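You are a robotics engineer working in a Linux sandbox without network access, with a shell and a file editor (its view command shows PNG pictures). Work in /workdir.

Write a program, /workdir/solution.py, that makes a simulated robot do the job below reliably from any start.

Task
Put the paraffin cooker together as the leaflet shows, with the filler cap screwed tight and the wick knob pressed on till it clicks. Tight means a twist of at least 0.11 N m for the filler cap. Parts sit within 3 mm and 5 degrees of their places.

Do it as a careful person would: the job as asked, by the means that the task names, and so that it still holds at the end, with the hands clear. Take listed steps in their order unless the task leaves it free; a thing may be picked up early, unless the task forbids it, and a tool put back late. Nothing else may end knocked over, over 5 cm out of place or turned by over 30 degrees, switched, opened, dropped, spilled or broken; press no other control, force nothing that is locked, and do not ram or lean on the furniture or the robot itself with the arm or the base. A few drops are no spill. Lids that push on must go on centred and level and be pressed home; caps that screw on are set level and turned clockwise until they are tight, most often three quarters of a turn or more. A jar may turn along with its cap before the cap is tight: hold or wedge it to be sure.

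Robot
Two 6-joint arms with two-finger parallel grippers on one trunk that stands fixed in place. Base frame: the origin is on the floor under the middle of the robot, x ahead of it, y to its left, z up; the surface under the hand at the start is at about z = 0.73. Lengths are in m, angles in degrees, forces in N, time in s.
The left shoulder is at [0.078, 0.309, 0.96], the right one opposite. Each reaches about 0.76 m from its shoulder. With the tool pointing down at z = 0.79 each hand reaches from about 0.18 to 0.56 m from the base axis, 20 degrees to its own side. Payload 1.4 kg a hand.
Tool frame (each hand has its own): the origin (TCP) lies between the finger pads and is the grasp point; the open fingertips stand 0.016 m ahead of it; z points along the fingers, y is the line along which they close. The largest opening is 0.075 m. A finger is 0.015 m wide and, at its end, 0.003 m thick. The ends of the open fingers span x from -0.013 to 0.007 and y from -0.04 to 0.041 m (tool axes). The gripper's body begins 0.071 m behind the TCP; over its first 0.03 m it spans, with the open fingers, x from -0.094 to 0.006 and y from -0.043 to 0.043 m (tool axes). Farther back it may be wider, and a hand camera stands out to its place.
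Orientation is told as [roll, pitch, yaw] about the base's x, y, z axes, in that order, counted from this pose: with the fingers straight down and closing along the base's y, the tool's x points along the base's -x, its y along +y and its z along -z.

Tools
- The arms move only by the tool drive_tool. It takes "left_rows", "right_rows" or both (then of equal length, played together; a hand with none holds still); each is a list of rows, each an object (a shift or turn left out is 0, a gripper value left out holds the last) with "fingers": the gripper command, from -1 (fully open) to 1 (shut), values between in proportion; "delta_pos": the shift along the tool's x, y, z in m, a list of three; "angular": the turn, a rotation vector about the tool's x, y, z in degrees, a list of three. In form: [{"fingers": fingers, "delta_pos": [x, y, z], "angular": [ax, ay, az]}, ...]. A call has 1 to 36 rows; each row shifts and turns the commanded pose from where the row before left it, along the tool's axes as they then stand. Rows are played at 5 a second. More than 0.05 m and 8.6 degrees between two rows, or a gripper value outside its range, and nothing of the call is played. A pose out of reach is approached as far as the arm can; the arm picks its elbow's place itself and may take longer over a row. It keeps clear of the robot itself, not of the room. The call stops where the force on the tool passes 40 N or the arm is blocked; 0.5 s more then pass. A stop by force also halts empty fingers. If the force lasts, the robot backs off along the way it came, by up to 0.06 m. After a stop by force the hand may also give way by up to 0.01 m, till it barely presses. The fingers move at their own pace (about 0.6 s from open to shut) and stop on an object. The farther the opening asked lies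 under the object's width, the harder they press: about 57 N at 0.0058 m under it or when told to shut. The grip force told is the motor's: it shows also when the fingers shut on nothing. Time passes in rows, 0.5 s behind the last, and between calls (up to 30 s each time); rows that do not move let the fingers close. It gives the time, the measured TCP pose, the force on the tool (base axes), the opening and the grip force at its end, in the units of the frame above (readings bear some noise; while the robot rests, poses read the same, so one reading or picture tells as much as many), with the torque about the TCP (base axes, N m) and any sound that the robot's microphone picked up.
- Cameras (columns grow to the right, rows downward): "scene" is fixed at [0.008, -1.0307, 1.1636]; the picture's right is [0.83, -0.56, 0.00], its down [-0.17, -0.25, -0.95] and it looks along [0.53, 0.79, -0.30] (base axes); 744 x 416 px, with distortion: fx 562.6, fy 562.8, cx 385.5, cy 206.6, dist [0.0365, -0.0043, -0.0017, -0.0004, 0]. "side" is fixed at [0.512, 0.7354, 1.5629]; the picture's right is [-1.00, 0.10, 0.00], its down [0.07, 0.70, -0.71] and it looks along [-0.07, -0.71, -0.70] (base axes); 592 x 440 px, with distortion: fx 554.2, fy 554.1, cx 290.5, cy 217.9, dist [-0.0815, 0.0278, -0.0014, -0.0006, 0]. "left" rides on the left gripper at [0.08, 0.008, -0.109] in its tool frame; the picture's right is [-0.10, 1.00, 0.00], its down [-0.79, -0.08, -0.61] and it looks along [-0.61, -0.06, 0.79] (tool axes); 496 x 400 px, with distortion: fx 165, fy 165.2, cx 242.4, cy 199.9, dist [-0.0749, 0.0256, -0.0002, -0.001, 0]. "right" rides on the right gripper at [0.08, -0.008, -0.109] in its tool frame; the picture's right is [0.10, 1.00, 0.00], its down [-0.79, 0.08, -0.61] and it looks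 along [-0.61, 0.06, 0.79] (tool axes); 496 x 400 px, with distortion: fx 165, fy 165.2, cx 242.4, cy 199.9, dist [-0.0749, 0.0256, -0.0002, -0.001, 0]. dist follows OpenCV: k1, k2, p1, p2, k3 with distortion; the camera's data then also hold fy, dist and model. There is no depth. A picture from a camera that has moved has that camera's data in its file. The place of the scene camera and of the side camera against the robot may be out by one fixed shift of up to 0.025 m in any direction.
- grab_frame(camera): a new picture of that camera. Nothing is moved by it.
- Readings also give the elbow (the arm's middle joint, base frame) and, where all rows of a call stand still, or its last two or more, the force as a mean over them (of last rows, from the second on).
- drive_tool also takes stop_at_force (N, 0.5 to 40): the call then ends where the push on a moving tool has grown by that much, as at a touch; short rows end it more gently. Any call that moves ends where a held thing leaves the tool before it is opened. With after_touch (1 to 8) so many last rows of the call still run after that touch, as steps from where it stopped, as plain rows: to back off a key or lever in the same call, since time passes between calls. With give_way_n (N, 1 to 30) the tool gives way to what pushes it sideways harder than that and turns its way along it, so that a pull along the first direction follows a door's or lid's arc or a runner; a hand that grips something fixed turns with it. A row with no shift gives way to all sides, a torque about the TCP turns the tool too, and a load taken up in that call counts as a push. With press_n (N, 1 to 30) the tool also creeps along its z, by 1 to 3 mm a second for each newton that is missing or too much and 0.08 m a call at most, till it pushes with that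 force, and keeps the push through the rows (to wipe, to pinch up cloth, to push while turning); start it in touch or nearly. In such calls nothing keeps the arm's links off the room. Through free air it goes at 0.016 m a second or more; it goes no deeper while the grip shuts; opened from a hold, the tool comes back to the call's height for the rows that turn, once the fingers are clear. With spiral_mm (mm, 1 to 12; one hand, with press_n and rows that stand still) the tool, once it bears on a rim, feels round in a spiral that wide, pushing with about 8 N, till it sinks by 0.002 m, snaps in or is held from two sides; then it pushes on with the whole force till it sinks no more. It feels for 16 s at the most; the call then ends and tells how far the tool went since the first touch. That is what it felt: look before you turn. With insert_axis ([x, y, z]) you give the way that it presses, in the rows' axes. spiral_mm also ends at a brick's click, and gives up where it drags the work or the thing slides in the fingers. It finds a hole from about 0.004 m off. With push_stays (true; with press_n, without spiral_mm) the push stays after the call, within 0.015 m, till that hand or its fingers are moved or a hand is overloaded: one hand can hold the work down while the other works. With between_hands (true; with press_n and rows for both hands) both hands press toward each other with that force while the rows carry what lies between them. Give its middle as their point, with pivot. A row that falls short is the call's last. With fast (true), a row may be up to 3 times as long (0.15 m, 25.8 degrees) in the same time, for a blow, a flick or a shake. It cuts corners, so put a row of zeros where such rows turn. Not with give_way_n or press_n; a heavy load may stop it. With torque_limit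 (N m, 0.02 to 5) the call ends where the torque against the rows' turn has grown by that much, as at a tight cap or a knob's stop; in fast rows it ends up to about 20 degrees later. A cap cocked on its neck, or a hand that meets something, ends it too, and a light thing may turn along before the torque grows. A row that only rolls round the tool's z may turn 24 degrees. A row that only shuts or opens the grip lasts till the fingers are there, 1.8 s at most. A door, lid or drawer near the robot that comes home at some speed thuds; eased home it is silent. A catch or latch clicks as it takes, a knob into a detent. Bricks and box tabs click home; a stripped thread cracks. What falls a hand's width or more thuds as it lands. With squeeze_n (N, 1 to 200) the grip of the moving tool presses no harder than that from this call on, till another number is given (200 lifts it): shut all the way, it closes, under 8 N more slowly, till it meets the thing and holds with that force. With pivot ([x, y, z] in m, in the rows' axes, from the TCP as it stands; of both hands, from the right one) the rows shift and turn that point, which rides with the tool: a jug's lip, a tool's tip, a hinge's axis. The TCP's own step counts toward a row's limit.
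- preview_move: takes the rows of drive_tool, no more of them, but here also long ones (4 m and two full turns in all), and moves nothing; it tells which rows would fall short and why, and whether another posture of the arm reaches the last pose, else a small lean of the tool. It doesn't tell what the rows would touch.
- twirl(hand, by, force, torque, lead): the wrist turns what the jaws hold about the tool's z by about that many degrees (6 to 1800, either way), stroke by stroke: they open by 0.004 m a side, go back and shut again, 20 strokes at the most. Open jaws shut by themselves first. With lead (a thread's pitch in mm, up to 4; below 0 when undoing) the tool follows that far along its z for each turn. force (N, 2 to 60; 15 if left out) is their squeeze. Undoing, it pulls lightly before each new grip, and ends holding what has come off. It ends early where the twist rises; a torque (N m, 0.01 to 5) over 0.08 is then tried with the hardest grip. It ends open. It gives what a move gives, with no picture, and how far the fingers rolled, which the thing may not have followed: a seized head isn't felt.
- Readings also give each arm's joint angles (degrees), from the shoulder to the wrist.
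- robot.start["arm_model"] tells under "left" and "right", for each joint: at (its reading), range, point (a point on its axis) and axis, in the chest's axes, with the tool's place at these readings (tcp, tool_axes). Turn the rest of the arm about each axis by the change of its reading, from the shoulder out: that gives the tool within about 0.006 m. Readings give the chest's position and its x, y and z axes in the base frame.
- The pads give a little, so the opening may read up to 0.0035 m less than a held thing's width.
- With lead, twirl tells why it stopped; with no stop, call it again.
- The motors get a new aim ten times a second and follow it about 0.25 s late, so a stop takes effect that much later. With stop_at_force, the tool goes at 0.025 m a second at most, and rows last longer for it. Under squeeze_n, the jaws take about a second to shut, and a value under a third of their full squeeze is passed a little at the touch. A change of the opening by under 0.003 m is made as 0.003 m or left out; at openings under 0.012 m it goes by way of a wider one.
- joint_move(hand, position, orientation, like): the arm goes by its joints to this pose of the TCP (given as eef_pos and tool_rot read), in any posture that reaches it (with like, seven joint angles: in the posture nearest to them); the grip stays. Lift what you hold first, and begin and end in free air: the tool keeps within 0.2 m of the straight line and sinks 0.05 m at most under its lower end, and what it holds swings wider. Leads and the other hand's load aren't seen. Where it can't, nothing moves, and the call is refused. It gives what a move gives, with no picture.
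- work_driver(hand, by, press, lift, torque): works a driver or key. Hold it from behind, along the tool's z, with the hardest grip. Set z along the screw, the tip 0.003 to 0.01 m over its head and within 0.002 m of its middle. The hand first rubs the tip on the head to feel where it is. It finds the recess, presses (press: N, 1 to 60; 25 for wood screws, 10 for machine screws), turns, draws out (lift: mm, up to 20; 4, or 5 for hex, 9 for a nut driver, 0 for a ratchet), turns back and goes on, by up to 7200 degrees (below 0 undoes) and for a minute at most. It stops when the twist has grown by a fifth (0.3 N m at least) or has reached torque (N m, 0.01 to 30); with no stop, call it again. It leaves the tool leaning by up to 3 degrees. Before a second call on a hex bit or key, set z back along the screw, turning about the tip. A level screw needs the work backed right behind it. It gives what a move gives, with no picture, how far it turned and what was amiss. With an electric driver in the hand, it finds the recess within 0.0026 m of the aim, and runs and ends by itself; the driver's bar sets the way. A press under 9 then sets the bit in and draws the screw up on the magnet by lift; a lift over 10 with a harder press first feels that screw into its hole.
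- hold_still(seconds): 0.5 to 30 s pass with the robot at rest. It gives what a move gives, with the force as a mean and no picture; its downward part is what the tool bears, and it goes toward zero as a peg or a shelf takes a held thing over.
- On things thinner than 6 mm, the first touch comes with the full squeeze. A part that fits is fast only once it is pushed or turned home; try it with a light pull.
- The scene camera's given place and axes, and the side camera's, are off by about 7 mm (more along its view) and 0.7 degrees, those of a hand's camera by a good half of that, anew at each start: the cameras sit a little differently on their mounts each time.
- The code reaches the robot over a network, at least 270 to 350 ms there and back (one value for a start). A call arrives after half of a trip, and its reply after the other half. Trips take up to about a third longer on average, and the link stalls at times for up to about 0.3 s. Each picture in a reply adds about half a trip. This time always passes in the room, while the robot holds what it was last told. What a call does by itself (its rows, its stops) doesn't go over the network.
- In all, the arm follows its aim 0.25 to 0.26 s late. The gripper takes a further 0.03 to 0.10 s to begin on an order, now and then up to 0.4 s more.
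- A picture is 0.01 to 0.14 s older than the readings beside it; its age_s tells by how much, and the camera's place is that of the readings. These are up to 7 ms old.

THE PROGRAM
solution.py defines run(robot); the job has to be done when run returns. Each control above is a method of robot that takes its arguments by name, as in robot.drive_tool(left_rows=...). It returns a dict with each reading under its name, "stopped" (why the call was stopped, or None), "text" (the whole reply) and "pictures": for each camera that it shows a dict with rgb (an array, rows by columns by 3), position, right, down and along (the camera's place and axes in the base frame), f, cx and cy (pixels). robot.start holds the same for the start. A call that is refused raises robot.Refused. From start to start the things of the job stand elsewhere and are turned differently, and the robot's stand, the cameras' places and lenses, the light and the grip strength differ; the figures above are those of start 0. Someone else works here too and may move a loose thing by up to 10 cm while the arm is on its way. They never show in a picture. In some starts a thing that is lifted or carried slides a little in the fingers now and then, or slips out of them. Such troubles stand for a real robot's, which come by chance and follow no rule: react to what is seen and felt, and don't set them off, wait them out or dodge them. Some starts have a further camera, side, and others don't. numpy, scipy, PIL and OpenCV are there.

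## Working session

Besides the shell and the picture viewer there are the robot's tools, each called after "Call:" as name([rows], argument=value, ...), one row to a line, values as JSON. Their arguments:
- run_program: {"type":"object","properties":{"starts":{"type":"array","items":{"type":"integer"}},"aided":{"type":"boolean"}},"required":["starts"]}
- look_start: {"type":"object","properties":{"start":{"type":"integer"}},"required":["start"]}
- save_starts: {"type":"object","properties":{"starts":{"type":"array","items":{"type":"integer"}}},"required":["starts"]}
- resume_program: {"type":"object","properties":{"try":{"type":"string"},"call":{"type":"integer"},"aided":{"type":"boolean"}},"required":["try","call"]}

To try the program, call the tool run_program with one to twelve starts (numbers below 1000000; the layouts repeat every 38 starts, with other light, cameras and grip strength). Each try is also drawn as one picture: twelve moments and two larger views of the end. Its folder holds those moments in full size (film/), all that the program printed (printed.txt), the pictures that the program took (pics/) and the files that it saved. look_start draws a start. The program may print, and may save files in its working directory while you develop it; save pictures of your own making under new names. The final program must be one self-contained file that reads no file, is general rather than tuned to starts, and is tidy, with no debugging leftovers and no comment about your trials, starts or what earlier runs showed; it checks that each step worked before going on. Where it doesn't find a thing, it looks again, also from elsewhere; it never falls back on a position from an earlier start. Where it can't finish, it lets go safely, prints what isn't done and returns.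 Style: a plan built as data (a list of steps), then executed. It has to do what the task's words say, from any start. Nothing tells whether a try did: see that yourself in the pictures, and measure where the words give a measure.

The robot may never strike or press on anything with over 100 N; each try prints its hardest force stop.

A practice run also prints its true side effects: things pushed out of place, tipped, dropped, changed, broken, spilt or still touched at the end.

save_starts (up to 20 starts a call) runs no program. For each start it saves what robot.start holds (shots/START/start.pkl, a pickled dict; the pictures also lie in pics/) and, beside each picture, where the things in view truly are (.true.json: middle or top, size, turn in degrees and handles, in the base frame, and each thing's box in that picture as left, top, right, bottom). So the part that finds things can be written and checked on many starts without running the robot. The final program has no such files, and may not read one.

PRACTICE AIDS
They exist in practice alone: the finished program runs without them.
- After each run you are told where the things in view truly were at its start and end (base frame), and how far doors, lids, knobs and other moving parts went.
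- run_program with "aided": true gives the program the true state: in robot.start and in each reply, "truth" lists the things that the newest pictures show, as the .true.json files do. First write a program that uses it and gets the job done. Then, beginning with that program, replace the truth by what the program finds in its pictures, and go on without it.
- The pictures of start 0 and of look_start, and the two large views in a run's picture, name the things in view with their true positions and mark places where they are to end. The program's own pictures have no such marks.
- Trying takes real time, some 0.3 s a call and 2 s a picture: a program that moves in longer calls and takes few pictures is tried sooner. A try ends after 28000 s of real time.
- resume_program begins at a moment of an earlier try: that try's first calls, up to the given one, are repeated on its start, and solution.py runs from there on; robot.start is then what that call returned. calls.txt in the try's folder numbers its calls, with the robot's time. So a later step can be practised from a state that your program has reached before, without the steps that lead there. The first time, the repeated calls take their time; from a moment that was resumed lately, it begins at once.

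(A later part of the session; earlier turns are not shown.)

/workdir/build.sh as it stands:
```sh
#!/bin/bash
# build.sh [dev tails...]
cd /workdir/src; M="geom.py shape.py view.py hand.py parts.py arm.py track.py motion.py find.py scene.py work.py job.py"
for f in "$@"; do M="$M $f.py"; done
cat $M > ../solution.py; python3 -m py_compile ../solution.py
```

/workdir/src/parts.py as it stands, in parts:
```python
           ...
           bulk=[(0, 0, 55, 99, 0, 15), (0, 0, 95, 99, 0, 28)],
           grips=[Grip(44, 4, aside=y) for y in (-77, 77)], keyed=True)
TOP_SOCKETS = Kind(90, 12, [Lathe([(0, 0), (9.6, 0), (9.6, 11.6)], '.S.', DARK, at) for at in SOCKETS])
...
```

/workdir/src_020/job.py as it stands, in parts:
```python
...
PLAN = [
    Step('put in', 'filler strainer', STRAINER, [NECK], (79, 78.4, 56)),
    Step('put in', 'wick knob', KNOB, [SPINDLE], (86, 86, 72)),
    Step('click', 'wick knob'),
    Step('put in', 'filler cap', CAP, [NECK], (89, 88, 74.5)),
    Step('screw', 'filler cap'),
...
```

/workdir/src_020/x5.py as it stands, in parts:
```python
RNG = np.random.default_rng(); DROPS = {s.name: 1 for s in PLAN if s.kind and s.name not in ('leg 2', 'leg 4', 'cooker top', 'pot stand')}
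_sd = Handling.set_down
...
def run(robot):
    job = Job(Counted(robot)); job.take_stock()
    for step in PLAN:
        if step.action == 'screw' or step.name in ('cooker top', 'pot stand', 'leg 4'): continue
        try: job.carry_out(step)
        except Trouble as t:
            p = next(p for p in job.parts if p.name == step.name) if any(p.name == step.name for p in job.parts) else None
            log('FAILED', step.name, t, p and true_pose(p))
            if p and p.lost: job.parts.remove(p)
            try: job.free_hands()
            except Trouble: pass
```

```bash
cd /workdir; for r in runs/021_*; do echo "## $r $(grep -E ' take ' $r/out.txt | awk '{print $5,$7}' | uniq -c | tr -s ' \n' ' ')"; grep -E " LOW| MID| HIGH|TROUBLE|left the tool" $r/out.txt | sed -E 's/.* (LOW|MID|HIGH) ([0-9]) true \[.* ([0-9]+)\.\] t([0-9]+).*open (.*)/\1\2:z\3 t\4/; s/LOW/\nL/; s/MID/M/; s/HIGH/H/' | cut -c1-150 | tr '\n' ' ' | sed 's/  L/ | L/g'; echo; done
```

```text
## runs/021_start202  4 right 28 1 right 35 5 right 28 
 L0:z24 t1 H0:z198 t1 | L1:z25 t1 M1:z97 t1 H1:z198 t1 | L2:z22 t1 H2:z199 t1 [98]    SAYS stopped in row 14 (right hand): the held thing left the tool; the commanded pose is now the measured one [98] TROUBLE 2 the cooker top slipped out of the fingers [array([261.7, 464.7, 997.4]), array([461.4,  13.3, 773.5])] [110] TROUBLE 3 the cooker top is not where it was [array([262.7, 464. , 997.1]), array([461.9,  -4.7, 791.3])] | L4:z25 t1 H4:z198 t1 | L5:z24 t1 M5:z98 t1 H5:z197 t0 | L6:z24 t1 H6:z198 t0 | L7:z25 t1 M7:z96 t1 H7:z199 t1 | L8:z25 t1 H8:z197 t1 | L9:z26 t1 M9:z98 t1 H9:z199 t1 
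## runs/021_start203  10 right 48 
 L0:z18 t3 [42]    SAYS stopped in row 3 (right hand): the held thing left the tool; the commanded pose is now the measured one [42] TROUBLE 0 the cooker top slipped out of the fingers [array([ 254.3,  479.6, 1002.8]), array([534.3, 135.4, 828.7])] | L1:z22 t2 M1:z96 t2 H1:z198 t1 | L2:z18 t3 [93]    SAYS stopped in row 4 (right hand): the held thing left the tool; the commanded pose is now the measured one [93] TROUBLE 2 the cooker top slipped out of the fingers [array([ 254.8,  479.2, 1002.6]), array([527.3, 120.2, 828.7])] | L3:z19 t2 M3:z91 t2 H3:z195 t1 | L4:z18 t2 H4:z196 t2 | L5:z21 t2 M5:z95 t2 H5:z194 t2 | L6:z18 t3 H6:z194 t3 | L7:z21 t2 M7:z94 t2 H7:z197 t1 | L8:z19 t2 H8:z196 t2 | L9:z21 t1 M9:z94 t2 H9:z196 t1 
## runs/021_start206  10 right 42 
 L0:z23 t1 H0:z195 t0 | L1:z22 t1 M1:z94 t2 H1:z196 t1 | L2:z20 t2 H2:z196 t1 | L3:z21 t2 M3:z91 t2 H3:z195 t1 | L4:z21 t1 H4:z195 t1 | L5:z21 t2 M5:z93 t3 H5:z193 t6 | L6:z22 t1 H6:z198 t1 | L7:z22 t2 M7:z91 t2 H7:z196 t1 | L8:z22 t1 H8:z198 t1 | L9:z21 t2 M9:z90 t2 H9:z196 t1 
## runs/021_start209  1 right 42 1 right 28 8 right 42 
[33] TROUBLE 0 the cooker top is not where it was [array([ 254.2,  477.4, 1003.8]), array([546.1,  15.2, 787.5])] | L1:z23 t2 M1:z96 t2 H1:z198 t2 | L2:z21 t1 H2:z195 t1 | L3:z19 t3 M3:z91 t3 H3:z194 t1 | L4:z20 t2 H4:z193 t2 | L5:z23 t1 M5:z97 t1 H5:z197 t0 | L6:z18 t3 H6:z193 t2 | L7:z18 t2 M7:z91 t3 H7:z194 t1 | L8:z22 t1 H8:z197 t1 | L9:z22 t1 M9:z97 t2 H9:z196 t1 
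## runs/021_start211  3 right 48 1 left 48 2 right 48 1 left 48 3 right 48 
 L0:z22 t1 H0:z196 t2 | L1:z19 t2 [67]    SAYS stopped in row 14 (right hand): the held thing left the tool; the commanded pose is now the measured one [67] TROUBLE 1 the cooker top slipped out of the fingers [array([ 257.6,  472.6, 1001.9]), array([492.6, 153.9, 814.6])] | L2:z20 t2 H2:z196 t2 | L3:z22 t1 M3:z94 t1 H3:z202 t1 | L4:z21 t1 H4:z195 t1 | L5:z19 t3 [172]    SAYS stopped in row 11 (right hand): the held thing left the tool; the commanded pose is now the measured one [172] TROUBLE 5 the cooker top slipped out of the fingers [array([ 259.5,  472.3, 1003.2]), array([491.3, 152.7, 800.8])] | L6:z22 t1 H6:z202 t2 | L7:z21 t1 M7:z96 t1 H7:z199 t1 | L8:z20 t1 H8:z193 t2 | L9:z20 t2 M9:z91 t2 H9:z197 t1 
## runs/021_start216  2 right 28 1 right 35 7 right 28 
 L0:z24 t1 H0:z197 t0 | L1:z24 t1 M1:z94 t2 H1:z197 t1 | L2:z24 t1 H2:z199 t2 | L3:z25 t1 M3:z95 t1 H3:z197 t0 | L4:z23 t1 H4:z199 t0 | L5:z25 t1 M5:z93 t1 H5:z198 t0 | L6:z23 t1 H6:z198 t1 | L7:z24 t1 [225]    SAYS stopped in row 5 (right hand): the held thing left the tool; the commanded pose is now the measured one [225] TROUBLE 7 the cooker top slipped out of the fingers [array([ 257.4,  476.7, 1003.6]), array([516.4, -46.1, 772.6])] | L8:z25 t1 H8:z198 t0 | L9:z25 t1 M9:z95 t1 H9:z198 t0 
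```

```bash
cd /workdir && sed -i 's/Grip(44, 4, aside=y)/Grip(44, 3, aside=y)/' src/parts.py && cat src/geom.py src/view.py src/arm.py src/find.py; ./build.sh; awk 'length>120{print FILENAME": "FNR": "length}' src/{geom,shape,view,hand,parts,arm,track,motion,find,scene,work,job}.py; python3 -m pyflakes solution.py 2>&1 | head; wc solution.py
```

```text
"""Assembles a paraffin cooker with two arms, steering by the hand cameras."""
import collections
import contextlib
import itertools

import cv2
import numpy as np
from scipy.spatial import ConvexHull
from scipy.spatial.distance import cdist

# --------------------------------------------------------------------------- geometry

DEG = np.pi / 180
MM = 1e-3
TABLE = 0.73
UP = np.array([0.0, 0.0, 1.0])


def rot_x(a):
    c, s = np.cos(a), np.sin(a)
    return np.array([[1, 0, 0], [0, c, -s], [0, s, c]])


def rot_y(a):
    c, s = np.cos(a), np.sin(a)
    return np.array([[c, 0, s], [0, 1, 0], [-s, 0, c]])


def rot_z(a):
    c, s = np.cos(a), np.sin(a)
    return np.array([[c, -s, 0], [s, c, 0], [0, 0, 1]])


def rot_of(vector):
    return cv2.Rodrigues(np.array(vector, float))[0]


def vector_of(R):
    v = np.array([R[2, 1] - R[1, 2], R[0, 2] - R[2, 0], R[1, 0] - R[0, 1]]) / 2
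    s, c = np.linalg.norm(v), (np.trace(R) - 1) / 2
    if s < 1e-6:
        return v if c > 0 else cv2.Rodrigues(np.array(R, float))[0].ravel()
    return v / s * np.arctan2(s, c)


def frame(p=(0, 0, 0), R=None):
    T = np.eye(4)
    T[:3, 3] = p
    if R is not None:
        T[:3, :3] = R
    return T


def inverse(T):
    return frame(-T[:3, :3].T @ T[:3, 3], T[:3, :3].T)


def apply(T, points):
    return np.asarray(points, float) @ T[:3, :3].T + T[:3, 3]


def nudge(x):
    """The frame for a shift x[:3] and a turn x[3:]."""
    return frame(x[:3], rot_of(x[3:]))


def shifted(T, by):
    return frame(T[:3, 3] + by, T[:3, :3])


def unit(v):
    return v / (np.linalg.norm(v, axis=-1, keepdims=True) + 1e-12)


def wrap(a, period=2 * np.pi):
    return (a + period / 2) % period - period / 2


def heading(T):
    """The compass direction of a frame whose y axis is level."""
    return np.arctan2(-T[0, 1], T[1, 1])


def tilt_of(T):
    return np.arccos(np.clip(T[2, 2], -1, 1))


def on_table(x, y, turn=0.0):
    return frame((x, y, TABLE), rot_z(turn))


def turned(T, by):
    return T @ frame(R=rot_z(by))


# --------------------------------------------------------------------------- pictures

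def sample(image, uv):
    flat = uv.reshape(-1, 2).astype(np.float32)
    count = len(flat)
    flat = np.r_[flat, np.zeros((-count % 512 or 512, 2), np.float32)].reshape(-1, 512, 2)
    values = cv2.remap(image, flat, None, cv2.INTER_LINEAR, borderMode=cv2.BORDER_REPLICATE)
    return values.reshape(-1, image.shape[2])[:count].reshape(uv.shape[:-1] + image.shape[2:])


class Picture:
    """One camera picture with its lens; points are given in the camera's frame."""

    def __init__(self, data):
        self.rgb = np.asarray(data['rgb'], np.float32)
        self.smooth = cv2.GaussianBlur(self.rgb, (0, 0), 0.6)
        self.focal = np.array([data['f'], data.get('fy', data['f'])], float)
        self.centre = np.array([data['cx'], data['cy']], float)
        self.dist = np.array(data.get('dist', [0] * 5), float)
        u, _, vt = np.linalg.svd(np.array([data['right'], data['down'], data['along']], float).T)
        self.told = frame(data['position'], u @ vt)

    def project(self, X):
        z = np.maximum(X[..., 2], 1e-3)
        x, y = X[..., 0] / z, X[..., 1] / z
        k1, k2, p1, p2, k3 = self.dist
        r = x * x + y * y
        q = np.minimum(r, 4.5)
        k = 1 + q * (k1 + q * (k2 + q * k3))
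        return np.stack([x * k + 2 * p1 * x * y + p2 * (r + 2 * x * x),
                         y * k + p1 * (r + 2 * y * y) + 2 * p2 * x * y], -1) * self.focal + self.centre

    def inside(self, uv, margin=4):
        rows, columns = self.rgb.shape[:2]
        return ((uv >= margin) & (uv < [columns - 1 - margin, rows - 1 - margin])).all(-1)

    def sample(self, uv):
        return sample(self.smooth, uv)

    def across(self, X, tangent, outward):
        """Picture places of edge points and the edges' outward normals there."""
        uv = self.project(X)
        t = unit(self.project(X + 1e-4 * tangent) - uv)
        n = np.stack([t[..., 1], -t[..., 0]], -1)
        side = ((self.project(X + 1e-4 * outward) - uv) * n).sum(-1, keepdims=True)
        return uv, np.where(side < 0, -n, n)

    def contrast(self, uv, normal, tint, offsets):
        """How strong an edge of the right colour is at each offset along the normals."""
        steps = np.r_[offsets[0] - 0.5, offsets, offsets[-1] + 0.5]
        places = uv[:, None] + normal[:, None] * steps[:, None]
        along = 0.8 * np.c_[-normal[:, 1], normal[:, 0]][:, None]
        values = (self.sample(places + along) + self.sample(places - along)) / 2
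        return edge_strength(values[:, :-2] - values[:, 2:], tint[:, None])


def edge_strength(step, tint):
    """The part of a colour step (inside less outside) that speaks for an edge of this tint."""
    return np.where(tint == ANY, np.linalg.norm(step, axis=-1), (step * TINTS[tint]).sum(-1) * 1.5)


def hidden(solids, points, eye):
    """Which points the solids hide from the eye; all in the solids' frame."""
    run = eye - points
    out = np.zeros(len(points), bool)
    for solid in solids:
        out |= solid.first_hit(points, run) < 1
    return out


def edge_points(solids, eye, spacing):
    """The edge points of a shape that the shape itself leaves in view."""
    rows = [r for solid in solids for r in solid.edges(eye, spacing)]
    if not rows:
        return np.zeros((0, 10))
    E = np.concatenate(rows)
    return E[~hidden(solids, E[:, :3] + 0.4 * MM * E[:, 6:9], eye)]


# --------------------------------------------------------------------------- the arms

UPPER, FORE, LINK, NOSE, OFFSET, BEND = 0.264, 0.2523, 0.074, 0.1664, 0.044, 13.76 * DEG
DOWN = np.diag([-1.0, 1.0, -1.0])
LOWEST = np.array([-140, -80, 22, -85, -84, -113]) * DEG
HIGHEST = np.array([140, 115, 170, 85, 84, 113]) * DEG
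STRETCHED = 28 * DEG  # the elbow's true angle under which the arm gets unsteady
STIFFNESS = np.array([400, 400, 220, 18, 18, 18])  # N m / rad


def attitude(yaw, lean):
    """The tool's axes, fingers closing on a level line and leaning away from the camera."""
    return rot_z(yaw) @ rot_y(-lean) @ DOWN


class Arm:
    """Kinematics of one arm, and its errors as the tracker has estimated them.

    `errors` holds the joints' offsets (6), the base's shift and turn (6), the give of four joints
    under their load (4), the camera's seat (6) and what is left over in the present pose (6).
    """

    SPREAD = np.r_[np.array([1.2, 1.2, 1.2, 2.8, 1.8, 2.3]) * DEG, 0.03, 0.015, 0.006,
                   np.array([0.7, 1.0, 1.2]) * DEG, np.array([0.1, 0.2, 0.5, 0.3]) * DEG,
                   0.0025, 0.003, 0.006, np.full(3, 0.4 * DEG), np.full(3, 0.0006), np.full(3, 0.2 * DEG)]
    SEAT, REST = slice(16, 22), slice(22, 28)

    def __init__(self, name):
        self.name = name
        self.side = 1 if name == 'left' else -1
        self.base = np.array([0.06, 0.3 * self.side, 0.96])
        self.errors = np.zeros(28)
        self.errors[12:16] = np.array([0.03, 0.12, 0.5, 0.3]) * DEG
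        self.slots = self.mount = self.reading = self.seen_at = None
        self.opening = 0.075

    def chain(self, q):
        """The tool's frame and the places of shoulder, elbow and the two wrist joints."""
        A = rot_z(q[0])
        joints = [self.base + 0.02 * A[:, 0]]
        for a, length in ((q[1], UPPER), (q[1] + q[2] - BEND, FORE), (q[1] + q[2] + q[3], LINK)):
            joints.append(joints[-1] + length * (np.sin(a) * A[:, 0] + np.cos(a) * UP))
        R = A @ rot_y(q[1] + q[2] + q[3] - np.pi) @ rot_x(q[4]) @ DOWN @ rot_z(q[5])
        return frame(joints[-1] + NOSE * R[:, 2] + OFFSET * R[:, 0], R), np.array(joints)

    def solve(self, T):
        """Joint angles for a tool frame, and their least room to a limit (below 0: out of reach)."""
        R = T[:3, :3]
        w = T[:3, 3] - NOSE * R[:, 2] - OFFSET * R[:, 0] - self.base
        bearing = np.arctan2(w[1], w[0])
        local = rot_z(-bearing) @ R
        sway = np.arcsin(np.clip(local[1, 2], -1, 1))
        pitch = np.arctan2(local[0, 2], local[2, 2]) % (2 * np.pi)
        M = (rot_y(pitch - np.pi) @ rot_x(sway) @ DOWN).T @ local
        r, z = np.hypot(w[0], w[1]) - 0.02 - LINK * np.sin(pitch), w[2] - LINK * np.cos(pitch)
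        cosine = (r * r + z * z - UPPER ** 2 - FORE ** 2) / (2 * UPPER * FORE)
        fold = np.arccos(np.clip(cosine, -1, 1))
        lift = np.arctan2(r, z) - np.arctan2(FORE * np.sin(fold), UPPER + FORE * np.cos(fold))
        q = np.array([bearing, lift, fold + BEND, pitch - lift - fold - BEND, sway, np.arctan2(M[1, 0], M[0, 0])])
        return q, self.room(q) - max(abs(cosine) - 1, 0) * 10

    @staticmethod
    def room(q):
        """The least angle to a joint's limit; near full stretch the elbow's counts for less."""
        return min(((q - LOWEST) * [1, 1, 0.3, 1, 1, 1]).min(), (HIGHEST - q).min())

    def footing(self, errors):
        return frame(self.base) @ nudge(errors[6:12]) @ frame(-self.base)

    def actual(self, reading, errors=None):
        """Where the tool truly is when it reads so."""
        e = self.errors if errors is None else errors
        q = self.solve(reading)[0]
        tool, joints = self.chain(q)
        centres = np.r_[(joints[:-1] + joints[1:]) / 2, [joints[3], apply(tool, (-0.04, 0, -0.09))]]
        weights = -9.81 * np.array([1.5, 1.0, 0.45, 0.4, 0.7])[:, None] * UP
        across = rot_z(q[0])[:, 1]
        axes = (across, across, across, rot_z(q[0]) @ rot_y(q[1] + q[2] + q[3] - np.pi)[:, 0])
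        load = np.array([np.cross(centres[j:] - joints[j], weights[j:]).sum(0) @ axes[j] for j in range(4)])
        bent = q + e[:6] + np.r_[0, e[12:16] * (load - [8.0, 5.0, 0.4, 0.0]), 0]
        return self.footing(e) @ self.chain(bent)[0] @ inverse(tool) @ reading @ nudge(e[self.REST])

    def reading_for(self, T):
        """What the tool has to read in order to be truly at T."""
        reading = T
        for _ in range(3):
            reading = reading @ inverse(self.actual(reading)) @ T
        return reading

    def posture(self, T):
        """Roughly the joint readings that put the tool truly at T, and their room to the limits."""
        q, room = self.solve(inverse(self.footing(self.errors)) @ T)
        q = q - self.errors[:6]
        if room < -5 * DEG:
            return q, room
        stretch = self.solve(T)[0][2] - STRETCHED if q[2] < 75 * DEG else np.inf
        return q, min(self.room(q), room + 5 * DEG, 0.3 * stretch)

    def balls(self, q, load):
        """Balls that fill the forearm, the wrist's motor and `load` (in the tool frame) at these joint readings."""
        q = q + self.errors[:6]
        tool, joints = self.chain(q)
        motor = joints[3] + rot_z(q[0]) @ rot_y(q[1] + q[2] + q[3]) @ (-0.06, 0, 0)
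        links = [joints[1], (joints[1] + joints[2]) / 2, joints[2], joints[3], motor]
        places = apply(self.footing(self.errors), np.r_[apply(tool, load[:, :3]), links])
        return np.c_[places, np.r_[load[:, 3], np.full(len(links), 0.045)]]

    @property
    def tool(self):
        return self.actual(self.reading)

    @property
    def eye(self):
        """The camera's frame in the tool's."""
        return self.mount @ nudge(self.errors[self.SEAT])


# --------------------------------------------------------------------------- finding

def ramp(value, low, high):
    return np.clip((value - low) / (high - low), 0, 1)


class Clues:
    """What a picture tells a search: the direction of its edges, its colours and what is in the way."""

    def __init__(self, shot, things):
        self.shot, self.camera = shot, shot.camera
        image = shot.picture.smooth
        du, dv = (cv2.Sobel(image, -1, *order, scale=1 / 8) for order in ((1, 0), (0, 1)))
        power = (du * du + dv * dv).sum(-1) + 60
        doubled = np.dstack([(du * du - dv * dv).sum(-1) / power, 2 * (du * dv).sum(-1) / power])
        self.edges = np.dstack([cv2.GaussianBlur(doubled, (0, 0), 0.6), self.depth(things)])
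        r, g, b = np.moveaxis(image + 10, -1, 0)
        total = r + g + b
        red, yellow, bright = (r - g) / total, (r + g - 2 * b) / 2 / total, total / 3
        grey = ramp(yellow, 0.085, 0.04) * ramp(np.abs(red), 0.1, 0.05)
        self.colours = {GREEN: ramp((g - np.maximum(r, b)) / total, 0.02, 0.08), RED: ramp(red, 0.15, 0.27),
                        DARK: np.maximum(ramp(bright, 100, 55), grey * ramp(bright, 170, 120)) * ramp(red, -0.15, -0.05),
                        LIGHT: grey * ramp(bright, 80, 140), BRASS: ramp(yellow, 0.11, 0.22) * ramp(red, 0.3, 0.2)}

    def depth(self, things):
        """For each pixel, how far away the gripper or a known thing blocks the view."""
        picture = self.shot.picture
        depth = np.full(picture.rgb.shape[:2], 9, np.float32)
        back = inverse(self.camera)
        covers = [(apply(inverse(self.shot.arm.eye), block.corners), 0) for block in self.shot.blocks]
        covers += [(apply(back @ thing.world, thing.kind.balls[:, :3]), np.linalg.norm(apply(back, thing.place)))
                   for thing in things if thing.kind.solid]
        for X, far in sorted(covers, key=lambda cover: -cover[1]):
            X = X[X[:, 2] > 0.25 * np.linalg.norm(X, axis=1)]
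            if len(X) > 2:
                hull = cv2.convexHull(picture.project(X).astype(np.int32))
                cv2.fillConvexPoly(depth, hull, far)
                cv2.polylines(depth, [hull], True, far, 3 if far else 7)
        depth[:2] = depth[-2:] = depth[:, :2] = depth[:, -2:] = 0
        return depth

    def evidence(self, kind, poses):
        """Sums over the edges and over the spots of a shape at places near each other.

        The rows are: agreement of the edges, their share in view, and the same for the spots.
        """
        picture, sums = self.shot.picture, np.zeros((4, len(poses)), np.float32)
        back = inverse(self.camera)
        mean = frame(poses[:, :3, 3].mean(0), poses[0, :3, :3])
        T = back @ mean
        centre = apply(T, kind.middle)
        far = np.linalg.norm(centre)
        if far > 0.62 + kind.radius or centre[2] < 0.4 * far or not picture.inside(picture.project(centre), -40):
            return sums
        moves = ((poses[:, :3, 3] - mean[:3, 3]) @ back[:3, :3].T).astype(np.float32)[:, None]

        def seen(points):
            X = apply(T, points).astype(np.float32) + moves
            uv = picture.project(X)
            values = sample(self.edges, uv)
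            return uv, values, (values[..., 2] ** 2 > (X * X).sum(-1)) & (X[..., 2] > 0.05)

        E = edge_points(kind.solids, inverse(T)[:3, 3], kind.size / 8)
        E = E[np.linspace(0, len(E) - 1, min(len(E), 48)).astype(int)]
        if len(E):
            n = picture.across(apply(T, E[:, :3]), E[:, 3:6] @ T[:3, :3].T, E[:, 6:9] @ T[:3, :3].T)[1]
            _, values, visible = seen(E[:, :3])
            agreement = values[..., 0] * (n[:, 0] ** 2 - n[:, 1] ** 2) + values[..., 1] * 2 * n[:, 0] * n[:, 1]
            sums[:2] = (agreement * visible).mean(1), visible.mean(1)
        spots = kind.spots if mean[2, 2] > 0.99 or not len(kind.falls.marks) else self.marks(kind, mean)
        if len(spots):
            uv, _, visible = seen(spots[:, :3])
            sums[2:] = (self.colour(uv, spots) * visible).mean(1), visible.mean(1)
        return sums * min(1, (0.3 / far) ** 2)

    def colour(self, uv, spots):
        """How well the picture has the colours of these spots at their places."""
        return sum(sample(self.colours[tint][..., None], uv)[..., 0] * (spots[:, 3] == tint) for tint in set(spots[:, 3]))

    def marks(self, kind, T):
        """The marks of a shape that face the camera."""
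        marks = kind.falls.marks
        return marks[~hidden(kind.solids, marks[:, :3], apply(inverse(T), self.camera[:3, 3]))]

    def marks_seen(self, kind, T):
        """How well each mark in view has its colour."""
        marks = self.marks(kind, T)
        X = apply(inverse(self.camera) @ T, marks[:, :3])
        uv = self.shot.picture.project(X)
        return (self.colour(uv, marks) + np.zeros(len(X)))[sample(self.edges, uv)[:, 2] > np.linalg.norm(X, axis=1)]

    def rim_seen(self, kind, T):
        """The contrast across the rim on a shape's underside, and how squarely that faces the camera."""
        pose, picture = inverse(self.camera) @ T, self.shot.picture
        X = apply(pose, [np.array(ring(kind.falls.rim + off, 0, 0, 16))[:, :3] for off in (-0.0025, 0.0025)])
        uv = picture.project(X)
        if not kind.falls.rim or (sample(self.edges, uv)[..., 2] < np.linalg.norm(X, axis=-1)).any():
            return 0, 0
        inside, outside = np.log(picture.sample(uv).max(-1) + 15)
        return np.abs(inside - outside).mean(), max(unit(pose[:3, 3]) @ pose[:3, 2] - 0.3, 0)


def scores(clues, kind, poses):
    """How well the pictures speak for a shape at each of these places."""
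    edge, edge_share, colour, colour_share = sum(c.evidence(kind, poses) for c in clues)
    if not kind.solids:
        return colour / (colour_share + 0.3)
    return edge / (edge_share + 0.3) * (0.25 + 0.75 * colour / (colour_share + 0.05) if len(kind.spots) else 1)


def likely_places(clues, kind, area, step, attitudes=(on_table(0, 0),)):
    """The best place in each tile of the table within (x0, x1, y0, y1), with its score, the best first."""
    side = step * int(np.ceil(0.08 / step))
    offsets = np.stack(np.meshgrid(*[np.arange(0, side - 1e-6, step)] * 2), -1).reshape(-1, 2)
    found = []
    for x in np.arange(area[0], area[1], side):
        for y in np.arange(area[2], area[3], side):
            for T in attitudes:
                poses = np.tile(T, (len(offsets), 1, 1))
                poses[:, :2, 3] += offsets + (x, y)
                values = scores(clues, kind, poses)
                found.append((values.max(), poses[values.argmax()]))
    found.sort(key=lambda entry: -entry[0])
    places = [apply(T, kind.middle) for _, T in found]
    return [entry for i, entry in enumerate(found[:40])
            if all(np.linalg.norm(places[i] - other) > 0.02 for other in places[:i])]


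src/parts.py: 65: 125
src/parts.py: 166: 121
src/parts.py: 168: 121
src/motion.py: 91: 121
src/find.py: 22: 121
src/find.py: 78: 122
src/scene.py: 85: 123
src/scene.py: 241: 124
src/scene.py: 242: 121
src/scene.py: 259: 129
src/scene.py: 280: 121
src/work.py: 81: 124
src/work.py: 126: 121
src/work.py: 262: 122
src/work.py: 277: 121
src/work.py: 334: 123
src/work.py: 364: 122
src/work.py: 381: 121
src/work.py: 426: 122
src/work.py: 475: 123
src/job.py: 163: 122
src/job.py: 203: 123
python3.13: No module named pyflakes
  2470  14947 120722 solution.py
```

```bash
cd /workdir && python3 - <<'E'
s=open('src/x5.py').read()
s=s.replace("DROPS = {s.name: 1 for s in PLAN if s.kind and s.name not in ('leg 2', 'leg 4', 'cooker top', 'pot stand')}",
"DROPS = {n: 1 for n in ['wick knob', 'filler cap', 'flame spreader', 'burner jacket', *RNG.choice(['filler strainer', 'wick carrier', 'inner flame tube', 'outer flame tube', 'leg 1'], 2, replace=False)]}\nATTEMPTS = 6; STATE['most'] = 1400")
s=s.replace("if step.action == 'screw' or step.name in ('cooker top', 'pot stand', 'leg 4'): continue","if step.action != 'put in' or step.name in ('cooker top', 'pot stand', 'leg 4', 'leg 3', 'leg 2') or step.name == 'leg 1' and 'leg 1' not in DROPS: continue")
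open('src/x7.py','w').write(s)
E
./build.sh devlog xr x7
```

```text
(no output)
```

Call:
run_program(starts=[43,48,65,2,7,61], aided=true)

```text
start 43: the program ran to its end; ended at 2329 s after 933 calls; force stops 0; side effects: none; picture: runs/022_start43/film.png
truly, at the start (base frame, m): cooker tank middle [0.5, -0.147, 0.773], turned -90.0 degrees; wick carrier middle [0.359, 0.011, 0.749], turned -23.0 degrees; inner flame tube middle [0.312, -0.16, 0.772], turned 70.0 degrees; outer flame tube middle [0.33, -0.361, 0.772], turned 103.0 degrees; burner jacket middle [0.37, -0.469, 0.777], turned 98.0 degrees; flame spreader middle [0.308, -0.269, 0.744], turned 121.0 degrees; filler strainer middle [0.308, -0.086, 0.746], turned -130.0 degrees; cooker leg middle [0.46, 0.235, 0.798], turned -90.0 degrees; cooker leg middle [0.505, 0.235, 0.798], turned -90.0 degrees; cooker leg middle [0.55, 0.235, 0.798], turned -90.0 degrees; cooker leg middle [0.595, 0.235, 0.798], turned -90.0 degrees; cooker top middle [0.537, 0.083, 0.744], turned -90.0 degrees; pot stand middle [0.56, -0.4, 0.745], turned -92.0 degrees; filler cap middle [0.343, 0.178, 0.741], turned -132.0 degrees; wick knob middle [0.735, 0.133, 0.739], turned -27.0 degrees; blue mailer right inner wall middle [0.407, 0.435, 0.731], turned to 0.0 degrees (shut 90.0, open 0.0)
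truly, at the end (base frame, m): cooker tank middle [0.504, -0.146, 0.773], turned -90.0 degrees; wick carrier middle [0.504, -0.146, 0.799], turned -60.0 degrees; inner flame tube middle [0.504, -0.146, 0.844], turned 164.0 degrees; outer flame tube middle [0.504, -0.146, 0.838], turned 163.0 degrees; burner jacket middle [0.504, -0.146, 0.843], turned 70.0 degrees; flame spreader middle [0.504, -0.146, 0.89], turned 54.0 degrees; filler strainer middle [0.39, -0.17, 0.74], turned -4.0 degrees; cooker leg middle [0.448, -0.09, 0.842], turned -135.0 degrees; cooker leg middle [0.505, 0.235, 0.798], turned -90.0 degrees; cooker leg middle [0.55, 0.235, 0.798], turned -90.0 degrees; cooker leg middle [0.595, 0.235, 0.798], turned -90.0 degrees; cooker top middle [0.327, 0.006, 0.744], turned -163.0 degrees; pot stand middle [0.56, -0.4, 0.745], turned -92.0 degrees; filler cap middle [0.373, 0.112, 0.747], turned -118.0 degrees; wick knob middle [0.427, -0.146, 0.812], turned -114.0 degrees; blue mailer right front ear middle [0.331, 0.504, 0.732], turned to -0.0 degrees (shut 90.0, open 0.0)
truly, parts that move: blue mailer right inner wall turns from 90 (shut) to 0 (open) degrees: 0 at the start, 0 to 0.1 on the way, 0.1 at the end; blue mailer right front ear turns from 90 (shut) to 0 (open) degrees: -0 at the start, -0 to -0 on the way, -0 at the end; blue mailer front wall turns from 90 (shut) to 0 (open) degrees: 0 at the start, 0 to 0 on the way, 0 at the end; blue mailer right wall top turns from 90 (shut) to 0 (open) degrees: 0 at the start, -0.1 to 0 on the way, -0.1 at the end
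put in filler strainer: dropped on purpose; trying again
put in filler strainer: the filler strainer is out of reach; trying again
put in filler strainer: the filler strainer is out of reach; trying again
put in filler strainer: the fingers met something on the way down to the filler strainer; trying again
put in filler strainer: the filler strainer is not where it was; trying again
put in wick knob: the leg rack is not where it was; trying again
put in wick knob: dropped on purpose; trying again
put in filler cap: dropped on purpose; trying again
put in filler cap: the fingers missed the filler cap; trying again
put in filler cap: the cooker top is not where it was; trying again
put in filler cap: the fingers missed the filler cap; trying again
put in filler cap: the filler cap is not to be found; trying again
put in inner flame tube: dropped on purpose; trying again
put in burner jacket: dropped on purpose; trying again
put in flame spreader: dropped on purpose; trying again

start 48: the program ran to its end; ended at 2330 s after 914 calls; force stops 0; side effects: none; picture: runs/022_start48/film.png
truly, at the start (base frame, m): cooker tank middle [0.462, -0.092, 0.773], turned -93.0 degrees; wick carrier middle [0.37, 0.089, 0.749], turned -114.0 degrees; inner flame tube middle [0.307, -0.251, 0.772], turned 75.0 degrees; outer flame tube middle [0.311, -0.324, 0.772], turned -4.0 degrees; burner jacket middle [0.422, -0.53, 0.777], turned -90.0 degrees; flame spreader middle [0.315, -0.182, 0.744], turned 10.0 degrees; filler strainer middle [0.389, 0.155, 0.746], turned 137.0 degrees; cooker leg middle [0.46, 0.285, 0.798], turned -90.0 degrees; cooker leg middle [0.505, 0.285, 0.798], turned -90.0 degrees; cooker leg middle [0.55, 0.285, 0.798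], turned -90.0 degrees; cooker leg middle [0.595, 0.285, 0.798], turned -90.0 degrees; cooker top middle [0.53, 0.14, 0.744], turned -92.0 degrees; pot stand middle [0.493, -0.34, 0.745], turned -110.0 degrees; filler cap middle [0.298, 0.037, 0.741], turned 122.0 degrees; wick knob middle [0.748, 0.289, 0.739], turned 50.0 degrees; blue mailer right front ear middle [0.324, 0.553, 0.731], turned to -0.0 degrees (shut 90.0, open 0.0)
truly, at the end (base frame, m): cooker tank middle [0.462, -0.092, 0.773], turned -93.0 degrees; wick carrier middle [0.463, -0.092, 0.799], turned -147.0 degrees; inner flame tube middle [0.463, -0.091, 0.844], turned 13.0 degrees; outer flame tube middle [0.462, -0.092, 0.838], turned -20.0 degrees; burner jacket middle [0.462, -0.092, 0.843], turned -58.0 degrees; flame spreader middle [0.462, -0.091, 0.89], turned 6.0 degrees; filler strainer middle [0.466, -0.015, 0.802], turned 18.0 degrees; cooker leg middle [0.46, 0.286, 0.798], turned -90.0 degrees; cooker leg middle [0.505, 0.285, 0.798], turned -90.0 degrees; cooker leg middle [0.55, 0.285, 0.798], turned -90.0 degrees; cooker leg middle [0.595, 0.285, 0.798], turned -90.0 degrees; cooker top middle [0.53, 0.14, 0.744], turned -92.0 degrees; pot stand middle [0.493, -0.34, 0.745], turned -110.0 degrees; filler cap middle [0.466, -0.015, 0.816], turned 144.0 degrees; wick knob middle [0.754, 0.262, 0.744], turned 173.0 degrees; blue mailer right front ear middle [0.324, 0.553, 0.731], turned to -0.0 degrees (shut 90.0, open 0.0)
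truly, parts that move: blue mailer right front ear turns from 90 (shut) to 0 (open) degrees: -0 at the start, -0 to -0 on the way, -0 at the end; blue mailer right inner wall turns from 90 (shut) to 0 (open) degrees: 0 at the start, 0 to 0 on the way, 0 at the end
put in filler strainer: dropped on purpose; trying again
put in wick knob: dropped on purpose; trying again
put in wick knob: the wick knob is out of reach; trying again
put in wick knob: the wick knob is not where it was; trying again
put in wick knob: the wick knob is not to be found; trying again
put in wick knob: the wick knob is out of reach; trying again
put in filler cap: dropped on purpose; trying again
put in inner flame tube: dropped on purpose; trying again
put in burner jacket: dropped on purpose; trying again
put in flame spreader: dropped on purpose; trying again

start 65: the program ran to its end; ended at 1933 s after 810 calls; force stops 0; side effects: ps cap on the floor; picture: runs/022_start65/film.png
truly, at the start (base frame, m): cooker tank middle [0.505, 0.004, 0.773], turned 87.0 degrees; wick carrier middle [0.322, 0.175, 0.749], turned -13.0 degrees; inner flame tube middle [0.377, -0.284, 0.772], turned 176.0 degrees; outer flame tube middle [0.518, -0.172, 0.772], turned 171.0 degrees; burner jacket middle [0.373, -0.423, 0.777], turned 41.0 degrees; flame spreader middle [0.6, -0.164, 0.744], turned 156.0 degrees; filler strainer middle [0.329, 0.061, 0.746], turned 48.0 degrees; cooker leg middle [0.46, 0.385, 0.798], turned -90.0 degrees; cooker leg middle [0.505, 0.385, 0.798], turned -90.0 degrees; cooker leg middle [0.55, 0.385, 0.798], turned -90.0 degrees; cooker leg middle [0.595, 0.385, 0.798], turned -90.0 degrees; cooker top middle [0.537, 0.233, 0.744],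 turned -90.0 degrees; pot stand middle [0.563, -0.412, 0.745], turned 92.0 degrees; filler cap middle [0.313, 0.382, 0.741], turned 136.0 degrees; wick knob middle [0.366, -0.023, 0.739], turned 36.0 degrees; blue mailer right inner wall middle [0.407, 0.585, 0.731], turned to 0.0 degrees (shut 90.0, open 0.0)
truly, at the end (base frame, m): cooker tank middle [0.506, 0.004, 0.773], turned 87.0 degrees; wick carrier middle [0.506, 0.004, 0.799], turned 90.0 degrees; inner flame tube middle [0.506, 0.004, 0.844], turned -157.0 degrees; outer flame tube middle [0.506, 0.004, 0.838], turned -177.0 degrees; burner jacket middle [0.506, 0.005, 0.843], turned -162.0 degrees; flame spreader middle [0.507, 0.005, 0.89], turned 60.0 degrees; filler strainer middle [0.502, -0.072, 0.802], turned -130.0 degrees; cooker leg middle [0.46, 0.385, 0.798], turned -90.0 degrees; cooker leg middle [0.505, 0.385, 0.798], turned -90.0 degrees; cooker leg middle [0.55, 0.385, 0.798], turned -90.0 degrees; cooker leg middle [0.595, 0.385, 0.798], turned -90.0 degrees; cooker top middle [0.537, 0.233, 0.744], turned -90.0 degrees; pot stand middle [0.563, -0.412, 0.745], turned 92.0 degrees; filler cap middle [0.888, -0.442, 0.018], turned 93.0 degrees; wick knob middle [0.583, -0.001, 0.812], turned -31.0 degrees; cooker leaflet middle [0.758, -0.057, 0.863], turned -90.0 degrees
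truly, parts that move: blue mailer right inner wall turns from 90 (shut) to 0 (open) degrees: 0 at the start, 0 to 0 on the way, 0 at the end
put in filler strainer: dropped on purpose; trying again
put in wick knob: dropped on purpose; trying again
put in filler cap: dropped on purpose; trying again
put in filler cap: the filler cap is not to be found; trying again
put in filler cap: the filler cap is not to be found; trying again
put in filler cap: the filler cap is not to be found; trying again
put in filler cap: the filler cap is not to be found; trying again
put in wick carrier: dropped on purpose; trying again
put in burner jacket: dropped on purpose; trying again
put in flame spreader: dropped on purpose; trying again

start 2: the program ran to its end; ended at 2996 s after 1401 calls; force stops 0; side effects: none; picture: runs/022_start2/film.png
truly, at the start (base frame, m): cooker tank middle [0.421, -0.006, 0.773], turned -87.0 degrees; wick carrier middle [0.311, 0.181, 0.749], turned 94.0 degrees; inner flame tube middle [0.259, -0.189, 0.772], turned -84.0 degrees; outer flame tube middle [0.263, -0.062, 0.772], turned 161.0 degrees; burner jacket middle [0.463, -0.379, 0.777], turned 177.0 degrees; flame spreader middle [0.323, -0.333, 0.744], turned -140.0 degrees; filler strainer middle [0.28, 0.235, 0.746], turned 80.0 degrees; cooker leg middle [0.41, 0.385, 0.798], turned -90.0 degrees; cooker leg middle [0.455, 0.385, 0.798], turned -90.0 degrees; cooker leg middle [0.5, 0.385, 0.798], turned -90.0 degrees; cooker leg middle [0.545, 0.385, 0.798], turned -90.0 degrees; cooker top middle [0.456, 0.225, 0.744], turned -91.0 degrees; pot stand middle [0.492, -0.217, 0.745], turned -90.0 degrees; filler cap middle [0.613, 0.421, 0.741],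 turned -100.0 degrees; wick knob middle [0.339, 0.447, 0.739], turned -74.0 degrees; candle pack middle [0.472, 0.498, 0.748], turned 0.0 degrees
truly, at the end (base frame, m): cooker tank middle [0.421, -0.006, 0.773], turned -87.0 degrees; wick carrier middle [0.421, -0.005, 0.799], turned 67.0 degrees; inner flame tube middle [0.421, -0.005, 0.844], turned 80.0 degrees; outer flame tube middle [0.422, -0.007, 0.838], turned 119.0 degrees; burner jacket middle [0.312, -0.104, 0.777], turned -164.0 degrees; flame spreader middle [0.323, -0.333, 0.744], turned -140.0 degrees; filler strainer middle [0.416, 0.071, 0.802], turned 12.0 degrees; cooker leg middle [0.41, 0.385, 0.798], turned -90.0 degrees; cooker leg middle [0.455, 0.385, 0.798], turned -90.0 degrees; cooker leg middle [0.5, 0.385, 0.798], turned -90.0 degrees; cooker leg middle [0.545, 0.385, 0.798], turned -90.0 degrees; cooker top middle [0.456, 0.225, 0.744], turned -91.0 degrees; pot stand middle [0.492, -0.217, 0.745], turned -90.0 degrees; filler cap middle [0.307, 0.269, 0.746], turned 90.0 degrees; wick knob middle [0.344, -0.01, 0.812], turned -91.0 degrees; blue mailer right inner wall middle [0.357, 0.585, 0.731], turned to 0.0 degrees (shut 90.0, open 0.0)
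truly, parts that move: blue mailer right inner wall turns from 90 (shut) to 0 (open) degrees: 0 at the start, 0 to 0 on the way, 0 at the end
put in filler strainer: the filler strainer is not where it was; trying again
put in wick knob: dropped on purpose; trying again
put in filler cap: dropped on purpose; trying again
put in filler cap: no hand can bring the filler cap to its place; trying again
put in filler cap: no hand can bring the filler cap to its place; trying again
put in filler cap: no hand can bring the filler cap to its place; trying again
put in filler cap: no hand can bring the filler cap to its place; trying again
put in inner flame tube: dropped on purpose; trying again
put in inner flame tube: the inner flame tube slipped out of the fingers; trying again
put in burner jacket: dropped on purpose; trying again
put in burner jacket: the burner jacket slipped out of the fingers; trying again
line 1082, in slide
    return self.play([between(self.command, goal, t) for t in eased(count)], **options)
           ~~~~~~~~~^^^^^^^^^^^^^^^^^^^^^^^^^^^^^^^^^^^^^^^^^^^^^^^^^^^^^^^^^^^^^^^^^^^
  File "solution.py", line 2479, in g
    r = f(self, *a, **k)
  File "solution.py", line 1053, in play
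    reply = self.robot.drive_tool(**{self.name + '_rows': rows}, **options)
  File "solution.py", line 2489, in g
    if CALLS[0] > STATE.get('most', 1500): raise SystemError('too many calls')
                                           ^^^^^^^^^^^^^^^^^^^^^^^^^^^^^^^^^^^
SystemError: too many calls

start 7: the program ran to its end; ended at 1420 s after 635 calls; force stops 0; side effects: none; picture: runs/022_start7/film.png
truly, at the start (base frame, m): cooker tank middle [0.449, -0.004, 0.773], turned -89.0 degrees; wick carrier middle [0.324, 0.172, 0.749], turned -44.0 degrees; inner flame tube middle [0.635, -0.084, 0.772], turned 30.0 degrees; outer flame tube middle [0.38, -0.284, 0.772], turned -49.0 degrees; burner jacket middle [0.529, -0.383, 0.777], turned -4.0 degrees; flame spreader middle [0.323, -0.185, 0.744], turned -82.0 degrees; filler strainer middle [0.286, 0.093, 0.746], turned -172.0 degrees; cooker leg middle [0.46, 0.385, 0.798], turned -90.0 degrees; cooker leg middle [0.505, 0.385, 0.798], turned -90.0 degrees; cooker leg middle [0.55, 0.385, 0.798], turned -90.0 degrees; cooker leg middle [0.595, 0.385, 0.798], turned -90.0 degrees; cooker top middle [0.523, 0.224, 0.744], turned -86.0 degrees; pot stand middle [0.536, -0.218, 0.745], turned -91.0 degrees; filler cap middle [0.296, 0.242, 0.741], turned -77.0 degrees; wick knob middle [0.72, 0.305, 0.739], turned 154.0 degrees; blue mailer right inner wall middle [0.407, 0.585, 0.731], turned to 0.0 degrees (shut 90.0, open 0.0)
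truly, at the end (base frame, m): cooker tank middle [0.449, -0.004, 0.773], turned -88.0 degrees; wick carrier middle [0.449, -0.004, 0.799], turned -59.0 degrees; inner flame tube middle [0.45, -0.003, 0.844], turned 47.0 degrees; outer flame tube middle [0.449, -0.003, 0.838], turned 137.0 degrees; burner jacket middle [0.449, -0.004, 0.843], turned -18.0 degrees; flame spreader middle [0.449, -0.003, 0.89], turned -113.0 degrees; filler strainer middle [0.447, 0.074, 0.802], turned -22.0 degrees; cooker leg middle [0.46, 0.385, 0.798], turned -90.0 degrees; cooker leg middle [0.505, 0.385, 0.798], turned -90.0 degrees; cooker leg middle [0.55, 0.385, 0.798], turned -90.0 degrees; cooker leg middle [0.595, 0.385, 0.798], turned -90.0 degrees; cooker top middle [0.57, 0.199, 0.744], turned -85.0 degrees; pot stand middle [0.536, -0.218, 0.745], turned -91.0 degrees; filler cap middle [0.447, 0.073, 0.816], turned 76.0 degrees; wick knob middle [0.372, -0.006, 0.812], turned 157.0 degrees; blue mailer right inner wall middle [0.407, 0.585, 0.731], turned to 0.0 degrees (shut 90.0, open 0.0)
truly, parts that move: blue mailer right inner wall turns from 90 (shut) to 0 (open) degrees: 0 at the start, 0 to 0 on the way, 0 at the end
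put in filler strainer: dropped on purpose; trying again
put in filler strainer: the cooker top is not where it was; trying again
put in wick knob: dropped on purpose; trying again
put in filler cap: dropped on purpose; trying again
put in outer flame tube: dropped on purpose; trying again
put in burner jacket: dropped on purpose; trying again
put in flame spreader: dropped on purpose; trying again

start 61: the program ran to its end; ended at 3266 s after 1251 calls; force stops 0; side effects: none; picture: runs/022_start61/film.png
truly, at the start (base frame, m): cooker tank middle [0.537, -0.084, 0.773], turned 178.0 degrees; wick carrier middle [0.386, -0.04, 0.749], turned 170.0 degrees; inner flame tube middle [0.392, -0.145, 0.772], turned -2.0 degrees; outer flame tube middle [0.348, -0.298, 0.772], turned 93.0 degrees; burner jacket middle [0.51, -0.523, 0.777], turned 133.0 degrees; flame spreader middle [0.375, -0.461, 0.744], turned -123.0 degrees; filler strainer middle [0.32, -0.13, 0.746], turned -27.0 degrees; cooker leg middle [0.46, 0.285, 0.798], turned -90.0 degrees; cooker leg middle [0.505, 0.285, 0.798], turned -90.0 degrees; cooker leg middle [0.55, 0.285, 0.798], turned -90.0 degrees; cooker leg middle [0.595, 0.285, 0.798], turned -90.0 degrees; cooker top middle [0.526, 0.145, 0.744], turned -89.0 degrees; pot stand middle [0.537, -0.327, 0.745], turned -92.0 degrees; filler cap middle [0.318, 0.281, 0.741], turned -101.0 degrees; wick knob middle [0.383, 0.098, 0.739], turned 63.0 degrees; blue mailer right inner wall middle [0.407, 0.485, 0.731], turned to 0.0 degrees (shut 90.0, open 0.0)
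truly, at the end (base frame, m): cooker tank middle [0.539, -0.129, 0.773], turned 179.0 degrees; wick carrier middle [0.54, -0.129, 0.799], turned 150.0 degrees; inner flame tube middle [0.539, -0.129, 0.844], turned -19.0 degrees; outer flame tube middle [0.54, -0.129, 0.838], turned 138.0 degrees; burner jacket middle [0.357, -0.491, 0.777], turned 105.0 degrees; flame spreader middle [0.347, -0.47, 0.744], turned -115.0 degrees; filler strainer middle [0.615, -0.13, 0.802], turned -7.0 degrees; cooker leg middle [0.595, -0.186, 0.842], turned 20.0 degrees; cooker leg middle [0.505, 0.285, 0.798], turned -90.0 degrees; cooker leg middle [0.55, 0.285, 0.798], turned -90.0 degrees; cooker leg middle [0.595, 0.285, 0.798], turned -90.0 degrees; cooker top middle [0.526, 0.145, 0.744], turned -89.0 degrees; pot stand middle [0.537, -0.327, 0.745], turned -92.0 degrees; filler cap middle [0.616, -0.13, 0.816], turned -77.0 degrees; wick knob middle [0.54, -0.052, 0.812], turned 25.0 degrees; cooker leaflet middle [0.759, -0.103, 0.863], turned -90.0 degrees
truly, parts that move: blue mailer right inner wall turns from 90 (shut) to 0 (open) degrees: 0 at the start, 0 to 0 on the way, 0 at the end; blue mailer right front ear turns from 90 (shut) to 0 (open) degrees: -0 at the start, -0 to -0 on the way, -0 at the end
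put in filler strainer: dropped on purpose; trying again
put in filler strainer: the wick carrier is not where it was; trying again
put in filler strainer: the tank is not where it was; trying again
put in wick knob: dropped on purpose; trying again
put in filler cap: dropped on purpose; trying again
put in burner jacket: dropped on purpose; trying again
put in burner jacket: the burner jacket is not where it was; trying again
put in burner jacket: the burner jacket is not where it was; trying again
put in burner jacket: the burner jacket is not where it was; trying again
put in burner jacket: the burner jacket is not where it was; trying again
put in flame spreader: the flame spreader is not to be found; trying again
put in flame spreader: the flame spreader is not to be found; trying again
put in flame spreader: the flame spreader is not to be found; trying again
put in flame spreader: the flame spreader is not to be found; trying again
put in flame spreader: the flame spreader is not to be found; trying again
put in leg 1: dropped on purpose; trying again
```

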